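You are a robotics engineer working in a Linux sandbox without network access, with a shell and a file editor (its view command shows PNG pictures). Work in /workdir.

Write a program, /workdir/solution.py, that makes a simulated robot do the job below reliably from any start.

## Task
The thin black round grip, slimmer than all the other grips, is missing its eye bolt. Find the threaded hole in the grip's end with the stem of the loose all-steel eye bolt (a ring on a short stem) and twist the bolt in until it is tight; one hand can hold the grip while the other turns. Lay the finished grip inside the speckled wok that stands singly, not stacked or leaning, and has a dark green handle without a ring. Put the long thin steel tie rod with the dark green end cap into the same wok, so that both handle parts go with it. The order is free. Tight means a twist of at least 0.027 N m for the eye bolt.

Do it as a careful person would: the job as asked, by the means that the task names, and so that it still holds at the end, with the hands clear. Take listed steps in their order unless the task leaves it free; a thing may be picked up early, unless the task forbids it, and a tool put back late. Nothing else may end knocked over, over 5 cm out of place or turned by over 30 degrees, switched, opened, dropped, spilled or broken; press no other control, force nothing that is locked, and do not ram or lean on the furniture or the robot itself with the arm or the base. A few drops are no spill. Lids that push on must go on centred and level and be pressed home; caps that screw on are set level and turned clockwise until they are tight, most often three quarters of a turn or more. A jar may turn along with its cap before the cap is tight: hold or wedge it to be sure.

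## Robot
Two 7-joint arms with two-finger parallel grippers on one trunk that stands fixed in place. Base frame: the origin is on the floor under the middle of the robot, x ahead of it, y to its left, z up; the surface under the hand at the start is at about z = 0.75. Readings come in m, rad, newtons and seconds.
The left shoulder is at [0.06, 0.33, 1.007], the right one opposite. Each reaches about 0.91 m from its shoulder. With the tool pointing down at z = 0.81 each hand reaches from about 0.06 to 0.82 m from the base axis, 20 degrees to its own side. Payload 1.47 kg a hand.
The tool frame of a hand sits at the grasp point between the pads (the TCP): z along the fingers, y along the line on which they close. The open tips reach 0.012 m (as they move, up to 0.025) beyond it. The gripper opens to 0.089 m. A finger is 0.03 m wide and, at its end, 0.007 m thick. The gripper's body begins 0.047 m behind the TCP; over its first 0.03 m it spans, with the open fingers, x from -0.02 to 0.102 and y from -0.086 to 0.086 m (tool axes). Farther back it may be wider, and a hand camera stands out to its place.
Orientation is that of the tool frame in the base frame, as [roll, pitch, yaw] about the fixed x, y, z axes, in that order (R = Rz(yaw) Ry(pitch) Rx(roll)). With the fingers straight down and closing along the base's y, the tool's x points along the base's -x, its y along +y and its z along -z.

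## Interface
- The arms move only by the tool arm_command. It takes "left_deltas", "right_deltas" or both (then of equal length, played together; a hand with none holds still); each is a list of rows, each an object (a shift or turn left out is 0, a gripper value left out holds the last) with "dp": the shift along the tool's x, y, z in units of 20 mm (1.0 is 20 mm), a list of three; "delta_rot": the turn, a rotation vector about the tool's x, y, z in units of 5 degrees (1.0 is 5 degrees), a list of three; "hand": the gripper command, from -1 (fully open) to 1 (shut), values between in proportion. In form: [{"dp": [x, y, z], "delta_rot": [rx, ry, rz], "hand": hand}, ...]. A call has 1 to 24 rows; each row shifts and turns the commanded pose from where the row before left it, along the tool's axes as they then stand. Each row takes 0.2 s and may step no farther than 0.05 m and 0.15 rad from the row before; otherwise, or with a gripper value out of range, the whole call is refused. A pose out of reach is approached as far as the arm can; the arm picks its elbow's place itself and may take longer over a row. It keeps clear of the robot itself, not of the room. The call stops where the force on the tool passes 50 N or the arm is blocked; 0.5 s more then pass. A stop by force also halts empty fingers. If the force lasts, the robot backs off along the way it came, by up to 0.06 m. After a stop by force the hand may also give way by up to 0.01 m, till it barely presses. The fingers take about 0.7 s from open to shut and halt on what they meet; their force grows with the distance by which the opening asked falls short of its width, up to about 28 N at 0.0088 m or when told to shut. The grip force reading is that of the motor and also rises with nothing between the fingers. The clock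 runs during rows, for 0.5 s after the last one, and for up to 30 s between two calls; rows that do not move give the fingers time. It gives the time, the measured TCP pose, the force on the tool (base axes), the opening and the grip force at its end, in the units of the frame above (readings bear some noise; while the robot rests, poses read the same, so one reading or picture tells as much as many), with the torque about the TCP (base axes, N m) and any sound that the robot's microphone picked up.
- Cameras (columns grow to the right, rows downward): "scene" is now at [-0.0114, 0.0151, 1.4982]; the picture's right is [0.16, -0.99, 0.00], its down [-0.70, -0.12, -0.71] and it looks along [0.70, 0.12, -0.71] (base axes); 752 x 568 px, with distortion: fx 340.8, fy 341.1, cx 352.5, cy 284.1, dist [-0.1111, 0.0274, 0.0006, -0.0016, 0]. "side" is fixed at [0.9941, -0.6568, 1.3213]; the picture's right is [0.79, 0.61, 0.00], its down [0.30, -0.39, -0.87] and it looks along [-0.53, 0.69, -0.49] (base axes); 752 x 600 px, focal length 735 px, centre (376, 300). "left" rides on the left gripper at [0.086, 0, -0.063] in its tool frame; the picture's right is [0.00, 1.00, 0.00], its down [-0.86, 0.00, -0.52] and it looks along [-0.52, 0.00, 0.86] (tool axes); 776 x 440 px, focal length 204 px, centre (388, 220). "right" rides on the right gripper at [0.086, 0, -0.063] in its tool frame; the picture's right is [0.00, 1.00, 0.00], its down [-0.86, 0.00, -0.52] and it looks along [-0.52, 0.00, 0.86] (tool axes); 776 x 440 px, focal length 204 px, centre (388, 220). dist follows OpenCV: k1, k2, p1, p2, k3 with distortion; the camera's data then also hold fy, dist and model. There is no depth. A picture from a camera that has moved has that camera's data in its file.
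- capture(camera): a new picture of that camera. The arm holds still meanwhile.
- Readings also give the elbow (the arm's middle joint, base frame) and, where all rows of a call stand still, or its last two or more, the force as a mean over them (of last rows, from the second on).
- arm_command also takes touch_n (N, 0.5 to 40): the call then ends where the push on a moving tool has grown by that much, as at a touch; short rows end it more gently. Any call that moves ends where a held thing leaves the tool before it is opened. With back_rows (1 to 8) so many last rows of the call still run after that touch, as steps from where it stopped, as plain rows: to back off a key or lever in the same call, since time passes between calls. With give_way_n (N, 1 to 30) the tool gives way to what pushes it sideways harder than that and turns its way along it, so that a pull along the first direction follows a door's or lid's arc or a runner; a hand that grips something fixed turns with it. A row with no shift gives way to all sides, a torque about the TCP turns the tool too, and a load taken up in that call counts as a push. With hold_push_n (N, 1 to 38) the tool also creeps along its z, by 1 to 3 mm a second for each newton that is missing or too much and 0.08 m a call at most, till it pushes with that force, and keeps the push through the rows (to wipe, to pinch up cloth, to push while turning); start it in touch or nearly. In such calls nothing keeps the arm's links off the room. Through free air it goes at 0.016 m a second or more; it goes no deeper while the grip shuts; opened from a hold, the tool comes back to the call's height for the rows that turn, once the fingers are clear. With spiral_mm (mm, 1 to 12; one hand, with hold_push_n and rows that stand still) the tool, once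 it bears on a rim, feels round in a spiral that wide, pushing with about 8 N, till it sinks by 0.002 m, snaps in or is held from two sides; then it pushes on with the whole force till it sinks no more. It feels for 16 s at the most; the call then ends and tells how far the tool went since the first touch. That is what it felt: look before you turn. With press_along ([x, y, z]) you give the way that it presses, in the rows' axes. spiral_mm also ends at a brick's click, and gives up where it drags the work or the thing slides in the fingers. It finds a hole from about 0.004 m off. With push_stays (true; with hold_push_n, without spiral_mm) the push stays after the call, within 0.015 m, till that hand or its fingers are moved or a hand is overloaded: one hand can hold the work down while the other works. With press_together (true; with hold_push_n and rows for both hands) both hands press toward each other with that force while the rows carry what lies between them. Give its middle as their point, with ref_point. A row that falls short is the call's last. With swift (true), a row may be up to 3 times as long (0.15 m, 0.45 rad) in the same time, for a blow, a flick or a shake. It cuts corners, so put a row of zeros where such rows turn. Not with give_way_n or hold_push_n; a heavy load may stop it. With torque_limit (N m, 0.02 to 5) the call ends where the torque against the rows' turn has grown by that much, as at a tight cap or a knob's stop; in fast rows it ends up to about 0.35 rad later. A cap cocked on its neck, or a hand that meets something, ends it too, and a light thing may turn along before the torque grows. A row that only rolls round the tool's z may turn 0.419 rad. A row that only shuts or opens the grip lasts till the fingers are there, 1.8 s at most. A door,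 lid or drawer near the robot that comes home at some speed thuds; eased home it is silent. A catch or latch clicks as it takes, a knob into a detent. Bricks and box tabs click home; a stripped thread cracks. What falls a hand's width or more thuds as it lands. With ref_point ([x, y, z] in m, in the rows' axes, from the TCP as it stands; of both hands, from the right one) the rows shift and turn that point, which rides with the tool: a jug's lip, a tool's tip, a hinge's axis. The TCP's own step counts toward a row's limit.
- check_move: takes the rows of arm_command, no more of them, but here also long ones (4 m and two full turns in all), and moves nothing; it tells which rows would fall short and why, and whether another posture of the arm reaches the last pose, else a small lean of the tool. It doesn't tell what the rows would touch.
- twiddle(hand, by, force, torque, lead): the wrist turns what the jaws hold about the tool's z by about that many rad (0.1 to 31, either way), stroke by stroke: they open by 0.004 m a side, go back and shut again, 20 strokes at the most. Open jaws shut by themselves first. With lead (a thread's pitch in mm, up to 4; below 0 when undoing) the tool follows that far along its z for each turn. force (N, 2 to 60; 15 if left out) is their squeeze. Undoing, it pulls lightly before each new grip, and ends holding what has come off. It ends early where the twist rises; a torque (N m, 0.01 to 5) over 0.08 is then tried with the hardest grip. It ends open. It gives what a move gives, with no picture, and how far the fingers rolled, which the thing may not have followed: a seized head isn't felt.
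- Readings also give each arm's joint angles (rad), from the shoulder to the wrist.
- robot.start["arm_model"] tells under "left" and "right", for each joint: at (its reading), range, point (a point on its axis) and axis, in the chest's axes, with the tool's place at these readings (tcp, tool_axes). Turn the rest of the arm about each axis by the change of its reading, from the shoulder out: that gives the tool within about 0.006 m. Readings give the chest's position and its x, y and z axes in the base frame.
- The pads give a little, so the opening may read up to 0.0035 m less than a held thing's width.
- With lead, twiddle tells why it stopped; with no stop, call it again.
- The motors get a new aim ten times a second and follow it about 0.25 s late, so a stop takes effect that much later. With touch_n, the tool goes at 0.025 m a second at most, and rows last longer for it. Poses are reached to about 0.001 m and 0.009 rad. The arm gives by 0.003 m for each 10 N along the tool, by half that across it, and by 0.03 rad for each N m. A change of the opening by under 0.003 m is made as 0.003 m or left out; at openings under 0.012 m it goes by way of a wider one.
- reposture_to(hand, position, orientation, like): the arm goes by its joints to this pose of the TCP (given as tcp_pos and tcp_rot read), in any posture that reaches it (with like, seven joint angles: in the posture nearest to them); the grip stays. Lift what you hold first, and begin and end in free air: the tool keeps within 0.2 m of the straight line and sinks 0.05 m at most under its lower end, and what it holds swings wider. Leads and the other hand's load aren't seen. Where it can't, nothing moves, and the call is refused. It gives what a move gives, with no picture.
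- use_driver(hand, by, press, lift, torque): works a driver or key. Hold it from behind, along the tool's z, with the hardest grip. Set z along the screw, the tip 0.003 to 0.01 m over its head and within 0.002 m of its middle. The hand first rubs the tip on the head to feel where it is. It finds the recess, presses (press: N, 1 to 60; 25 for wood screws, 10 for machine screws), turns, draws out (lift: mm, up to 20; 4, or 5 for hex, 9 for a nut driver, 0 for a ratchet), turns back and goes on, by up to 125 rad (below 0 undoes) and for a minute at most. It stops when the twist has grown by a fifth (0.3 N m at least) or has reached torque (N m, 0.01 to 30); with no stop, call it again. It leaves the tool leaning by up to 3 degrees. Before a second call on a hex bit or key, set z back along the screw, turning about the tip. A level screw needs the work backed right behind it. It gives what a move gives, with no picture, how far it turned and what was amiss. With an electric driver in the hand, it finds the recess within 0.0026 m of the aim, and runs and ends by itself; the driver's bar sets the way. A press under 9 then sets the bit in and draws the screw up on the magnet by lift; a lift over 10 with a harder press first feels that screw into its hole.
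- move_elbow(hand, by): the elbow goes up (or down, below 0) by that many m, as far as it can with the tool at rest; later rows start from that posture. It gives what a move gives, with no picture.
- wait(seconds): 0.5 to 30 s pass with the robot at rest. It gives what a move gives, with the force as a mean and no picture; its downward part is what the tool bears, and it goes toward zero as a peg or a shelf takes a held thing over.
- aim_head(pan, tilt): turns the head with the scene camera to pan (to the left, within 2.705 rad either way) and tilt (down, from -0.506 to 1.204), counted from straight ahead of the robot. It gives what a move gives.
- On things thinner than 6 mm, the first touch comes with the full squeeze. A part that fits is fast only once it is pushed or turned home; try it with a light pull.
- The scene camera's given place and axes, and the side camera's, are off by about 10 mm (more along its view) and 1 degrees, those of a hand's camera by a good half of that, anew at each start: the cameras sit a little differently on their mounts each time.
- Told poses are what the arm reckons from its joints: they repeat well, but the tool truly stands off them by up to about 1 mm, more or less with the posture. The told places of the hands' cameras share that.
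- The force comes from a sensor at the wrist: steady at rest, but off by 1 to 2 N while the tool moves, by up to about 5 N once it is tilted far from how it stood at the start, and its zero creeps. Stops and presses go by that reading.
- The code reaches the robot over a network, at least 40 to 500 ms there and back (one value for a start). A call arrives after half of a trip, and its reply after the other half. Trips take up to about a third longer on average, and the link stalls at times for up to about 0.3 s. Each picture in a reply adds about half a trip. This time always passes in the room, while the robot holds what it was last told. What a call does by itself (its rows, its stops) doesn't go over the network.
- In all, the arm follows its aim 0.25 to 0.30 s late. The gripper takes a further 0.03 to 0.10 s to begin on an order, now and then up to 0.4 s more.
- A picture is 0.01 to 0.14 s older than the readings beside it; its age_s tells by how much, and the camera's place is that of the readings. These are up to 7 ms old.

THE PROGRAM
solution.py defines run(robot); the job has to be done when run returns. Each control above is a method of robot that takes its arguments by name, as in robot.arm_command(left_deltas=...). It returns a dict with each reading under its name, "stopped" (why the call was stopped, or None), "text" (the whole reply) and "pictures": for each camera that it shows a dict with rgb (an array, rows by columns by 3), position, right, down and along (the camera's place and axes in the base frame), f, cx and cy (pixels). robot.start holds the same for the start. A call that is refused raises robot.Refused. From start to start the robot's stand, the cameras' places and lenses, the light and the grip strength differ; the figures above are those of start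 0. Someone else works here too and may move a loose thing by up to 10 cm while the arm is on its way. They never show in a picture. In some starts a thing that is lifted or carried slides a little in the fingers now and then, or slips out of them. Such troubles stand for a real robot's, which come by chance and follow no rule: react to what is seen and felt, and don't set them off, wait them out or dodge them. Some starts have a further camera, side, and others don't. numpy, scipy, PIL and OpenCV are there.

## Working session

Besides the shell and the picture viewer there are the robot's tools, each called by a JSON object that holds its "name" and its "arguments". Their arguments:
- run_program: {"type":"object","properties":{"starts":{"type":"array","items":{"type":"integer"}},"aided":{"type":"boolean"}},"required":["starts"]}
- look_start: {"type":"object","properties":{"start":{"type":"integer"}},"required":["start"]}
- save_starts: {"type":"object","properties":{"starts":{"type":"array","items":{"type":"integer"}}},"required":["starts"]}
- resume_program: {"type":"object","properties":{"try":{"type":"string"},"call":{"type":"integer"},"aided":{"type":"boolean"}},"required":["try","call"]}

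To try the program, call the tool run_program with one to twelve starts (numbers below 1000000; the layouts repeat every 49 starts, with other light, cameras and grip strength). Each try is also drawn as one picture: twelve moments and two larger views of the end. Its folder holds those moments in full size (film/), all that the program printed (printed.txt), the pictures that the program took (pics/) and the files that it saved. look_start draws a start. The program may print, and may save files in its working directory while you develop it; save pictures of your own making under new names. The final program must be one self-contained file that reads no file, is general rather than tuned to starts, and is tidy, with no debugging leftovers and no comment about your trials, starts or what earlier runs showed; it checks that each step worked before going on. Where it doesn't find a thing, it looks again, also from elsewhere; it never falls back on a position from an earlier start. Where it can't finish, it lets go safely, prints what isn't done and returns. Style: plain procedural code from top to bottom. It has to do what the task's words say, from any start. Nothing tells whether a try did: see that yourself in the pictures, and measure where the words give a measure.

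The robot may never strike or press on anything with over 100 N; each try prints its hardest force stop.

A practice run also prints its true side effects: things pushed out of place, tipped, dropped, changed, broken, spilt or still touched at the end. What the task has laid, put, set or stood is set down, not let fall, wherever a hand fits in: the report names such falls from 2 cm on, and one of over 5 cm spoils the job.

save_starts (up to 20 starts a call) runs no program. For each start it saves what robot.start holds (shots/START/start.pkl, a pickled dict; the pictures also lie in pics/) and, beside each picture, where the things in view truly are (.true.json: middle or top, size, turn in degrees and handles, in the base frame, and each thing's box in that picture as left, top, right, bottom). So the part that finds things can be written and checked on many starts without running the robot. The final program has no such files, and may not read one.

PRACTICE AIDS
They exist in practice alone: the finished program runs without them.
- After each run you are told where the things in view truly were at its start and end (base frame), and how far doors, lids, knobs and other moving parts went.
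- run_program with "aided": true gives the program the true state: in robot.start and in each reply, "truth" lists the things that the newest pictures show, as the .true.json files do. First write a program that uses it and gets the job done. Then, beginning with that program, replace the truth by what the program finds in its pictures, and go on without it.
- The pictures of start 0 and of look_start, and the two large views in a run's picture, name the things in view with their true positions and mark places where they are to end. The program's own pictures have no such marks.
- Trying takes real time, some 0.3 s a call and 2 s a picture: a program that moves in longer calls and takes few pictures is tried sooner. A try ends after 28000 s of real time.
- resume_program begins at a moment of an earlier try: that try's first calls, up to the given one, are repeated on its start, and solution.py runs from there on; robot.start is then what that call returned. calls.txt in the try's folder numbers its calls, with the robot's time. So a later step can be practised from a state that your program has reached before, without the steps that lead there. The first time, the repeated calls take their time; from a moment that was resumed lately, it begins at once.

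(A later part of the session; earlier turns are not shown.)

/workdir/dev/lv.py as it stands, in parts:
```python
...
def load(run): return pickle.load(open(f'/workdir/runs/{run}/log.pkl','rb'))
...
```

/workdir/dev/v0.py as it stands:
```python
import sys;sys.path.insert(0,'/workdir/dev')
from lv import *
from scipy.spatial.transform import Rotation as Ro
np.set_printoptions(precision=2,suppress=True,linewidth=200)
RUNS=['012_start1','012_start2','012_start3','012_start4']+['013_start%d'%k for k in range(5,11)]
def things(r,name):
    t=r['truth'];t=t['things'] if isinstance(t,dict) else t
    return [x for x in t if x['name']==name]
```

{"name": "run_program", "arguments": {"starts": [11,12,13,15], "aided": true}}

```text
start 11: the program ran to its end; ended at 318 s after 158 calls; force stops 0; side effects: none; picture: runs/016_start11/film.png
truly, at the start (base frame, m): thin round grip middle [0.356, -0.105, 0.761], turned -90.0 degrees; wok top [0.737, 0.098, 0.753], turned -75.0 degrees; handle tie rod middle [0.442, 0.113, 0.764], turned -90.0 degrees; speckled wok middle [0.737, 0.098, 0.794], turned -75.0 degrees; eye bolt middle [0.419, -0.01, 0.752], turned -90.0 degrees; tie rod end cap middle [0.415, 0.113, 0.764], slid to 0.0002 (shut 0.0, open 0.08); eye bolt middle [0.638, -0.238, 0.796], turned -90.0 degrees; eye bolt middle [0.651, -0.189, 0.77], turned -90.0 degrees; eye bolt middle [0.639, -0.288, 0.77], turned -90.0 degrees; eye bolt middle [0.657, -0.255, 0.77], turned -90.0 degrees
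truly, at the end (base frame, m): thin round grip middle [0.702, 0.115, 0.767], turned -4.0 degrees; wok top [0.737, 0.098, 0.753], turned -75.0 degrees; handle tie rod middle [0.724, 0.098, 0.767], turned 2.0 degrees; speckled wok middle [0.737, 0.098, 0.794], turned -75.0 degrees; eye bolt middle [0.639, -0.288, 0.77], turned -90.0 degrees; eye bolt middle [0.638, -0.238, 0.796], turned -90.0 degrees; bare wok middle [0.72, -0.474, 0.849], turned 108.0 degrees; bare wok middle [0.72, -0.474, 0.842], turned 90.0 degrees; bare wok middle [0.72, -0.474, 0.834], turned 126.0 degrees; bare wok middle [0.72, -0.474, 0.827], turned 108.0 degrees; eye bolt middle [0.657, -0.255, 0.77], turned -90.0 degrees; bare wok middle [0.72, -0.474, 0.82], turned 90.0 degrees; bare wok middle [0.72, -0.474, 0.813], turned 126.0 degrees; wok handle middle [0.673, 0.33, 0.811], turned -74.0 degrees; bare wok middle [0.72, -0.474, 0.806], turned 108.0 degrees; bare wok middle [0.72, -0.474, 0.798], turned 90.0 degrees
truly, parts that move: tie rod end cap slides from 0 (shut) to 80 (open) mm: 0.2 at the start, 0.1 to 0.2 on the way, 0.1 at the end

start 12: the program ran to its end; ended at 103 s after 63 calls; force stops 0; side effects: none; picture: runs/016_start12/film.png
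truly, at the start (base frame, m): thin round grip middle [0.356, -0.155, 0.761], turned -90.0 degrees; wok top [0.737, 0.048, 0.753], turned -75.0 degrees; handle tie rod middle [0.442, 0.063, 0.764], turned -90.0 degrees; speckled wok middle [0.737, 0.048, 0.794], turned -75.0 degrees; eye bolt middle [0.419, -0.06, 0.752], turned -90.0 degrees; eye bolt middle [0.638, -0.288, 0.796], turned -90.0 degrees; tie rod end cap middle [0.415, 0.063, 0.764], slid to 0.0002 (shut 0.0, open 0.08); eye bolt middle [0.651, -0.239, 0.77], turned -90.0 degrees; eye bolt middle [0.657, -0.305, 0.77], turned -90.0 degrees; eye bolt middle [0.639, -0.338, 0.77], turned -90.0 degrees; patterned rag middle [0.681, -0.122, 0.752], its own corners [[0.613, -0.136, 0.755], [0.62, -0.1, 0.753], [0.744, -0.109, 0.753], [0.738, -0.145, 0.755]], 41% lying open; thick round grip middle [0.723, -0.288, 0.796], turned -90.0 degrees; wok handle middle [0.747, -0.23, 0.793], turned -175.0 degrees; eyeless round grip middle [0.72, -0.272, 0.77], turned -90.0 degrees; thick round grip middle [0.737, -0.239, 0.77], turned -90.0 degrees; steel tray middle [0.725, -0.288, 0.772], turned -90.0 degrees
truly, at the end (base frame, m): thin round grip middle [0.356, -0.155, 0.761], turned -90.0 degrees; wok top [0.737, 0.048, 0.753], turned -75.0 degrees; handle tie rod middle [0.713, 0.049, 0.767], turned 2.0 degrees; speckled wok middle [0.737, 0.048, 0.794], turned -75.0 degrees; eye bolt middle [0.392, -0.203, 0.772], turned -169.0 degrees; patterned rag middle [0.681, -0.122, 0.752], its own corners [[0.613, -0.136, 0.755], [0.62, -0.1, 0.753], [0.744, -0.109, 0.753], [0.738, -0.145, 0.755]], 41% lying open; eye bolt middle [0.638, -0.288, 0.796], turned -90.0 degrees; tie rod end cap middle [0.714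, 0.022, 0.767], slid to 0.0002 (shut 0.0, open 0.08); eye bolt middle [0.651, -0.239, 0.77], turned -90.0 degrees; screwdriver middle [0.747, 0.076, 0.772], turned 8.0 degrees; nut middle [0.711, 0.205, 0.815], turned 16.0 degrees; thick round grip middle [0.723, -0.288, 0.796], turned -90.0 degrees; screw middle [0.772, -0.131, 0.762], turned -91.0 degrees; eyeless round grip middle [0.72, -0.272, 0.77], turned -90.0 degrees; wok handle middle [0.747, -0.23, 0.793], turned -175.0 degrees; thick round grip middle [0.737, -0.239, 0.77], turned -90.0 degrees
truly, parts that move: tie rod end cap slides from 0 (shut) to 80 (open) mm: 0.2 at the start, 0.2 to 0.4 on the way, 0.2 at the end
EXC Trouble('the right hand was stopped on its way') ['run', 'hand_over_bolt', 'rest_right', 'travel', 'move']

start 13: the program ran to its end; ended at 322 s after 161 calls; force stops 0; side effects: none; picture: runs/016_start13/film.png
truly, at the start (base frame, m): thin round grip middle [0.306, -0.155, 0.761], turned -90.0 degrees; wok top [0.687, 0.048, 0.753], turned -75.0 degrees; handle tie rod middle [0.392, 0.063, 0.764], turned -90.0 degrees; speckled wok middle [0.687, 0.048, 0.794], turned -75.0 degrees; tie rod end cap middle [0.365, 0.063, 0.764], slid to 0.0002 (shut 0.0, open 0.08); eye bolt middle [0.369, -0.06, 0.752], turned -90.0 degrees; nut middle [0.629, 0.195, 0.815], turned 16.0 degrees; wok handle middle [0.623, 0.28, 0.811], turned -74.0 degrees; eye bolt middle [0.588, -0.288, 0.796], turned -90.0 degrees; eye bolt middle [0.601, -0.239, 0.77], turned -90.0 degrees; patterned rag middle [0.631, -0.122, 0.752], its own corners [[0.563, -0.136, 0.755], [0.57, -0.1, 0.753], [0.694, -0.109, 0.753], [0.688, -0.145, 0.755]], 41% lying open
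truly, at the end (base frame, m): thin round grip middle [0.654, 0.065, 0.767], turned -4.0 degrees; wok top [0.687, 0.048, 0.753], turned -75.0 degrees; handle tie rod middle [0.676, 0.05, 0.767], turned 1.0 degrees; speckled wok middle [0.687, 0.048, 0.794], turned -75.0 degrees; eye bolt middle [0.588, -0.288, 0.796], turned -90.0 degrees; eye bolt middle [0.589, -0.338, 0.77], turned -90.0 degrees; screw middle [0.63, 0.189, 0.818], turned 15.0 degrees; nut middle [0.629, 0.195, 0.815], turned 16.0 degrees; eye bolt middle [0.607, -0.305, 0.77], turned -90.0 degrees; wok handle middle [0.623, 0.28, 0.811], turned -74.0 degrees; bare wok middle [0.67, -0.524, 0.849], turned 108.0 degrees; bare wok middle [0.67, -0.524, 0.842], turned 90.0 degrees; bare wok middle [0.67, -0.524, 0.834], turned 126.0 degrees; bare wok middle [0.67, -0.524, 0.827], turned 108.0 degrees; bare wok middle [0.67, -0.524, 0.82], turned 90.0 degrees; eye bolt middle [0.601, -0.239, 0.77], turned -90.0 degrees
truly, parts that move: tie rod end cap slides from 0 (shut) to 80 (open) mm: 0.2 at the start, 0.2 to 0.8 on the way, 0.8 at the end

start 15: the program ran to its end; ended at 155 s after 83 calls; force stops 0; side effects: grip is still touched; picture: runs/016_start15/film.png
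truly, at the start (base frame, m): thin round grip middle [0.406, -0.105, 0.761], turned -90.0 degrees; wok top [0.787, 0.098, 0.753], turned -75.0 degrees; handle tie rod middle [0.492, 0.113, 0.764], turned -90.0 degrees; speckled wok middle [0.787, 0.098, 0.794], turned -75.0 degrees; eye bolt middle [0.469, -0.01, 0.752], turned -90.0 degrees; tie rod end cap middle [0.465, 0.113, 0.764], slid to 0.0002 (shut 0.0, open 0.08)
truly, at the end (base frame, m): thin round grip middle [0.462, -0.035, 0.859], turned -14.0 degrees; wok top [0.787, 0.098, 0.753], turned -75.0 degrees; handle tie rod middle [0.755, 0.093, 0.767], turned 0.0 degrees; speckled wok middle [0.787, 0.098, 0.794], turned -75.0 degrees; eye bolt middle [0.442, -0.155, 0.752], turned -77.0 degrees; patterned rag middle [0.731, -0.072, 0.752], its own corners [[0.663, -0.086, 0.755], [0.67, -0.05, 0.753], [0.794, -0.059, 0.753], [0.788, -0.095, 0.755]], 41% lying open; eye bolt middle [0.701, -0.189, 0.77], turned -90.0 degrees; eye bolt middle [0.688, -0.238, 0.796], turned -90.0 degrees; tie rod end cap middle [0.755, 0.068, 0.767], slid to 0.0023 (shut 0.0, open 0.08); eye bolt middle [0.707, -0.255, 0.77], turned -90.0 degrees; eye bolt middle [0.689, -0.288, 0.77], turned -90.0 degrees; screwdriver middle [0.795, 0.127, 0.773], turned 9.0 degrees; thick round grip middle [0.787, -0.189, 0.77], turned -90.0 degrees; wok handle middle [0.797, -0.18, 0.793], turned -175.0 degrees; eyeless round grip middle [0.77, -0.222, 0.77], turned -90.0 degrees; thick round grip middle [0.773, -0.238, 0.796], turned -90.0 degrees
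truly, parts that move: tie rod end cap slides from 0 (shut) to 80 (open) mm: 0.2 at the start, 0.2 to 2.4 on the way, 2.3 at the end
EXC Trouble('the right hand was stopped on its way') ['run', 'start_thread', 'travel', 'move']
```

```bash
cd /workdir && cat > dev/tr.py <<'E'
exec(open('/workdir/dev/v0.py').read())
np.set_printoptions(precision=1,suppress=True,linewidth=250)
def inhand(r):
    out=''
    if 'truth' not in r or 'time' not in r:return out
    for h in('left','right'):
        p=np.array(r[h+'_tcp_pos']);R=Ro.from_euler('xyz',r[h+'_tcp_rot']).as_matrix()
        for n,s in(('eye bolt','bolt'),('thin round grip','grip'),('tie rod end cap','cap')):
            for t in things(r,n):
                d=R.T@(np.array(t['centre'])-p)*1e3
                if abs(d[1])<8 and np.linalg.norm(d)<65 and r[h+'_grip_width']<0.035:out+=' %s/%s %s y%s t%s'%(s,h[0],' '.join('%.1f'%x for x in d),t.get('yaw',''),t.get('tilt',''))
    return out
def line(i,r):
    if 'time' not in r:return '%3d %s capture'%(i,'>'.join(r['stack'][1:]))
    a=r.get('args',{});h='left' if 'left_deltas' in a else 'right'
    ex=[l[:70] for l in r['text'].split('\n') if not l.startswith(('left_','right_','left j','right j','chest','head','time','stopped'))]
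    return '%3d %5.1f %s %s %s F%s Tz%.2f w%.1f q%.2f%s %s %s'%(i,r['time'],'>'.join(x[:9] for x in r.get('stack',['',''])[1:] if x not in('command','glide','_run')),h[0],' '.join('%.1f'%(x*1e3) for x in r[h+'_tcp_pos']),np.array(r[h+'_force']),r[h+'_ft_torque'][2],r[h+'_grip_width']*1e3,r[h+'_joint angles'][6],inhand(r),(r['stopped'] or '')[11:62],ex or '')
if __name__=='__main__':
    L=load(sys.argv[1]);a,b=(list(map(int,sys.argv[2:4]))+[10**6])[:2] if len(sys.argv)>2 else (0,10**6)
    for i,(t,r,p) in enumerate(L):
        if a<=i<=b and i:print(line(i,r))
E
python3 dev/tr.py 016_start12 44; echo; python3 dev/tr.py 016_start15 56
```

```text
 44  73.8 run>hand_over>jaws r 360.6 -419.3 999.9 F[-0.2 -0.2 -0.2] Tz0.00 w24.8 q-2.57 bolt/l 4.3 0.2 23.3 y-10.0 t1  
 45  77.1 run>hand_over>travel>move r 416.1 -103.6 988.9 F[-0.5 -0.4  0.1] Tz0.00 w24.8 q-2.20 bolt/l 4.2 0.3 23.0 y-10.0 t1  
 46  78.2 run>hand_over>travel>move r 418.2 -42.5 943.4 F[-0.2 -0.1  0.2] Tz0.01 w24.8 q-2.28 bolt/l 4.2 -0.6 22.8 y-10.0 t1 bolt/r 1.1 -0.7 49.4 y-10.0 t1  
 47  79.8 run>hand_over>travel>move r 415.7 -41.3 943.3 F[-0.3 -0.2  0. ] Tz0.00 w24.8 q-2.27 bolt/l 4.2 0.3 23.0 y-10.0 t1 bolt/r -0.5 -1.5 49.3 y-10.0 t1  
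 48  80.7 run>hand_over>travel>move r 416.4 -41.1 944.5 F[-0.4 -0.1 -0.1] Tz0.00 w24.8 q-2.27 bolt/l 4.2 0.3 23.1 y-10.0 t1 bolt/r 0.2 -1.9 50.5 y-10.0 t1  
 49  83.2 run>hand_over>touch_dow r 416.3 -41.3 930.1 F[-0.2 -0.3  1. ] Tz0.00 w24.8 q-2.29 bolt/l 4.4 0.1 23.3 y-10.0 t1 bolt/r 0.1 -1.7 36.1 y-10.0 t1 row 10 (right hand): the force on the tool changed  
 50  84.1 run>hand_over>shift>move r 416.2 -42.1 930.7 F[-0.4 -0.3 -0.1] Tz0.01 w24.8 q-2.29 bolt/l 4.3 0.4 22.4 y-10.0 t1 bolt/r 0.3 0.2 36.7 y-10.0 t1  
 51  85.2 run>hand_over>pinch_rin>jaws r 416.2 -41.6 930.8 F[-0.4 -0.4 -0.1] Tz0.00 w7.7 q-2.30 bolt/l 4.5 0.2 22.4 y-10.0 t1 bolt/r -0.1 -0.4 36.8 y-10.0 t1  
 52  86.5 run>hand_over>pinch_rin>jaws r 416.2 -41.9 930.7 F[-0.5 -1.6 -0.3] Tz-0.03 w4.6 q-2.30 bolt/l 4.5 -0.6 22.7 y-10.0 t1 bolt/r -1.1 0.2 36.7 y-10.0 t1  
 53  87.5 run>hand_over>jaws l 420.4 -20.6 889.8 F[-0.8  0.2 -0.5] Tz0.16 w39.5 q-2.73 bolt/r -0.9 0.8 36.8 y-10.0 t1  
 54  88.6 run>hand_over>shift>move r 417.5 -35.3 955.8 F[-0.4 -0.3 -0.5] Tz0.00 w4.6 q-2.27 bolt/r -0.6 0.4 36.8 y-10.0 t1  
 55  89.9 run>hand_over>jaws l 420.4 -20.6 889.8 F[-0.8  0.3 -0.6] Tz0.13 w4.9 q-2.73 bolt/l 29.2 -0.1 14.6 y-10.0 t1 bolt/r -0.4 0.3 36.7 y-10.0 t1  
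 56  90.9 run>hand_over>jaws r 417.7 -35.3 955.8 F[-0.2 -0.3 -0.4] Tz0.01 w19.9 q-2.27 bolt/l 29.2 -0.2 14.7 y-10.0 t0 bolt/r -0.4 0.3 36.8 y-10.0 t0  
 57  91.8 run>hand_over>shift>move r 417.2 -34.9 941.6 F[-0.2 -0.4  0.3] Tz0.01 w19.9 q-2.29 bolt/l 29.2 -0.2 14.6 y-10.0 t0 bolt/r -0.9 0.0 22.6 y-10.0 t0  
 58  93.2 run>hand_over>pinch_rin>jaws r 417.1 -34.8 941.7 F[-0.4 -0.3  0. ] Tz0.01 w8.0 q-2.29 bolt/l 29.2 -0.2 14.6 y-10.0 t0 bolt/r -1.0 -0.0 22.7 y-10.0 t0  
 59  94.3 run>hand_over>pinch_rin>jaws r 417.1 -34.8 941.7 F[-0.4 -0.4  0. ] Tz0.00 w4.6 q-2.29 bolt/l 29.2 -0.1 14.7 y-10.0 t0 bolt/r -1.0 -0.0 22.7 y-10.0 t0  
 60  95.6 run>hand_over>jaws l 420.5 -20.5 889.9 F[-0.6  0.2 -0.5] Tz0.12 w59.2 q-2.73 bolt/r -1.0 -0.0 22.7 y-10.0 t0  
 61  96.9 run>hand_over>shift>move r 417.0 -35.0 982.2 F[-0.3 -0.2 -0.1] Tz0.00 w4.6 q-2.25 bolt/r -1.1 0.2 23.2 y-10.0 t0  
 62 100.6 run>hand_over>rest_righ>travel>move r 398.4 -163.2 987.3 F[-0.6  0.4  0. ] Tz0.01 w4.6 q-0.20 bolt/r -1.6 -0.5 21.3 y-130.0 t0  
 63 102.5 run>hand_over>rest_righ>travel>move r 390.1 -221.3 990.8 F[-0.2  0.1  0. ] Tz0.00 w0.0 q0.61 row 7 (right hand): the held thing left the tool; t ['heard: thud']

 56 102.2 run>hand_over>jaws l 464.2 -19.3 890.1 F[-0.3  0.1  0. ] Tz0.10 w4.4 q-2.67 bolt/l 31.9 -0.8 15.8 y-10.0 t1 bolt/r -0.4 -0.5 35.2 y-10.0 t1  
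 57 103.2 run>hand_over>jaws r 461.7 -34.5 957.2 F[0.1 0.2 0.2] Tz0.00 w20.0 q-2.33 bolt/l 31.9 -0.7 15.8 y-10.0 t2 bolt/r -0.4 -0.5 35.2 y-10.0 t2  
 58 104.1 run>hand_over>shift>move r 461.9 -34.6 943.0 F[-0.3  0.3  0.4] Tz0.00 w20.0 q-2.33 bolt/l 31.8 -0.8 15.8 y-10.0 t2 bolt/r -0.2 -0.4 21.0 y-10.0 t2  
 59 105.1 run>hand_over>pinch_rin>jaws r 461.8 -34.8 942.5 F[-0.4  0.1  0.2] Tz0.00 w8.0 q-2.33 bolt/l 31.9 -0.7 15.8 y-10.0 t2 bolt/r -0.2 -0.2 20.5 y-10.0 t2  
 60 106.2 run>hand_over>pinch_rin>jaws r 461.8 -34.9 942.5 F[-0.4 -0.5  0.2] Tz0.00 w4.4 q-2.32 bolt/l 31.9 -0.7 16.1 y-10.0 t1 bolt/r -0.2 -0.1 20.5 y-10.0 t1  
 61 107.4 run>hand_over>jaws l 464.3 -19.2 890.2 F[-0.3  0.2 -0.1] Tz0.09 w60.0 q-2.67 bolt/r -0.3 -0.3 20.5 y-10.0 t1  
 62 108.7 run>hand_over>shift>move r 461.3 -34.8 982.9 F[-0.2  0.1  0.1] Tz0.00 w4.4 q-2.33 bolt/r -0.7 -0.1 20.9 y-10.0 t1  
 63 112.3 run>hand_over>rest_righ>travel>move r 427.5 -162.6 988.9 F[0.1 0.4 0. ] Tz0.00 w4.4 q-0.45 bolt/r -0.7 -0.1 20.9 y-130.0 t0  
 64 116.0 run>hand_over>rest_righ>travel>move r 393.2 -291.7 994.9 F[-0.1  0.5  0.1] Tz0.01 w4.4 q1.30 bolt/r -0.9 -0.1 20.9 y110.0 t0  
 65 119.6 run>hand_over>rest_righ>travel>move r 360.9 -421.0 999.6 F[-0.4  0.3  0.3] Tz0.00 w4.4 q2.89 bolt/r -0.1 -0.2 21.6 y-10.0 t1  
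 66 120.4 run>pick>jaws l 464.3 -19.2 890.1 F[-0.3  0.1  0.1] Tz0.09 w60.0 q-2.67 bolt/r -0.2 -0.3 21.5 y-10.0 t0  
 67 123.6 run>pick>approach>search>travel>move l 464.8 -19.9 890.4 F[-0.1 -0.3  0.2] Tz0.00 w60.0 q-1.10 bolt/r -0.1 -0.2 21.5 y-10.0 t0  
 68 126.4 run>pick>approach>search>travel>move l 389.5 1.1 1030.6 F[-0.1 -0.2  0.2] Tz0.00 w60.0 q-2.35 bolt/r -0.5 -0.3 21.4 y-10.0 t0  
 69 run>pick>approach>search>look capture
 70 129.7 run>pick>approach>travel>move l 436.8 -104.4 879.4 F[-0.1 -0.1  0.7] Tz-0.01 w60.0 q-2.34 bolt/r -0.6 -0.4 21.4 y-10.0 t0  
 71 run>pick>approach>look capture
 72 131.5 run>pick>approach>travel>move l 374.8 -103.7 810.5 F[0.  0.1 0.2] Tz0.01 w60.0 q-2.25 bolt/r -0.5 0.4 21.4 y-10.0 t0  
 73 run>pick>approach>look capture
 74 133.3 run>pick>jaws l 374.6 -103.6 810.3 F[-0.1  0.   0.1] Tz0.01 w43.2 q-2.25 bolt/r -0.4 0.5 21.4 y-10.0 t0  
 75 134.2 run>pick>travel>move l 373.6 -104.6 805.1 F[ 0.  -0.1  0.2] Tz0.00 w43.2 q-2.24 bolt/r -0.3 0.5 21.4 y-10.0 t0  
 76 138.6 run>pick>touch_dow l 374.2 -104.9 773.1 F[0. 0. 1.] Tz0.00 w43.2 q-2.27 bolt/r -0.4 0.5 21.4 y-10.0 t0 row 19 (left hand): the force on the tool changed b 
 77 139.4 run>pick>shift>move l 374.3 -104.7 776.6 F[-0.1  0.1  0.2] Tz-0.01 w43.2 q-2.27 bolt/r -0.3 0.5 21.4 y-10.0 t0  
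 78 140.7 run>pick>jaws l 374.2 -104.5 776.4 F[-0.1  0.2  0.3] Tz0.00 w22.0 q-2.27 grip/l -31.8 -0.4 15.3 y-90.0 t90 bolt/r -0.4 0.5 21.4 y-10.0 t0  
 79 142.3 run>pick>shift>move l 374.0 -105.2 815.9 F[-0.2 -0.1 -0.4] Tz-0.01 w22.0 q-2.25 grip/l -32.0 0.3 14.8 y-90.0 t90 bolt/r -0.4 0.5 21.4 y-10.0 t0  
 80 143.8 run>start_thr>hold_leve>travel>move l 463.8 -19.4 890.5 F[-0.2 -0.3 -0.5] Tz0.00 w22.0 q-2.47 grip/l -32.2 0.4 15.4 y-90.0 t90 bolt/r -0.3 0.5 21.3 y-10.0 t0  
 81 147.4 run>start_thr>hold_leve>move l 463.6 -19.6 890.4 F[-0.1  0.2 -0.1] Tz0.07 w22.0 q-2.67 grip/l -31.4 -1.0 15.5 y-14.0 t1 bolt/r -0.4 0.5 21.4 y-10.0 t0  
 82 151.1 run>start_thr>travel>move r 394.2 -311.7 1012.7 F[0.2 0.3 0. ] Tz0.00 w4.4 q1.24 grip/l -31.1 -0.8 15.7 y-14.0 t1 bolt/r -0.8 -0.1 20.7 y110.0 t0  
 83 154.9 run>start_thr>travel>move r 426.7 -204.5 1026.2 F[-0.5  0.1  0. ] Tz0.00 w0.0 q-0.54 grip/l -31.1 -0.7 15.8 y-14.0 t1 row 15 (right hand): the held thing left the tool;  ['heard: thud']
```

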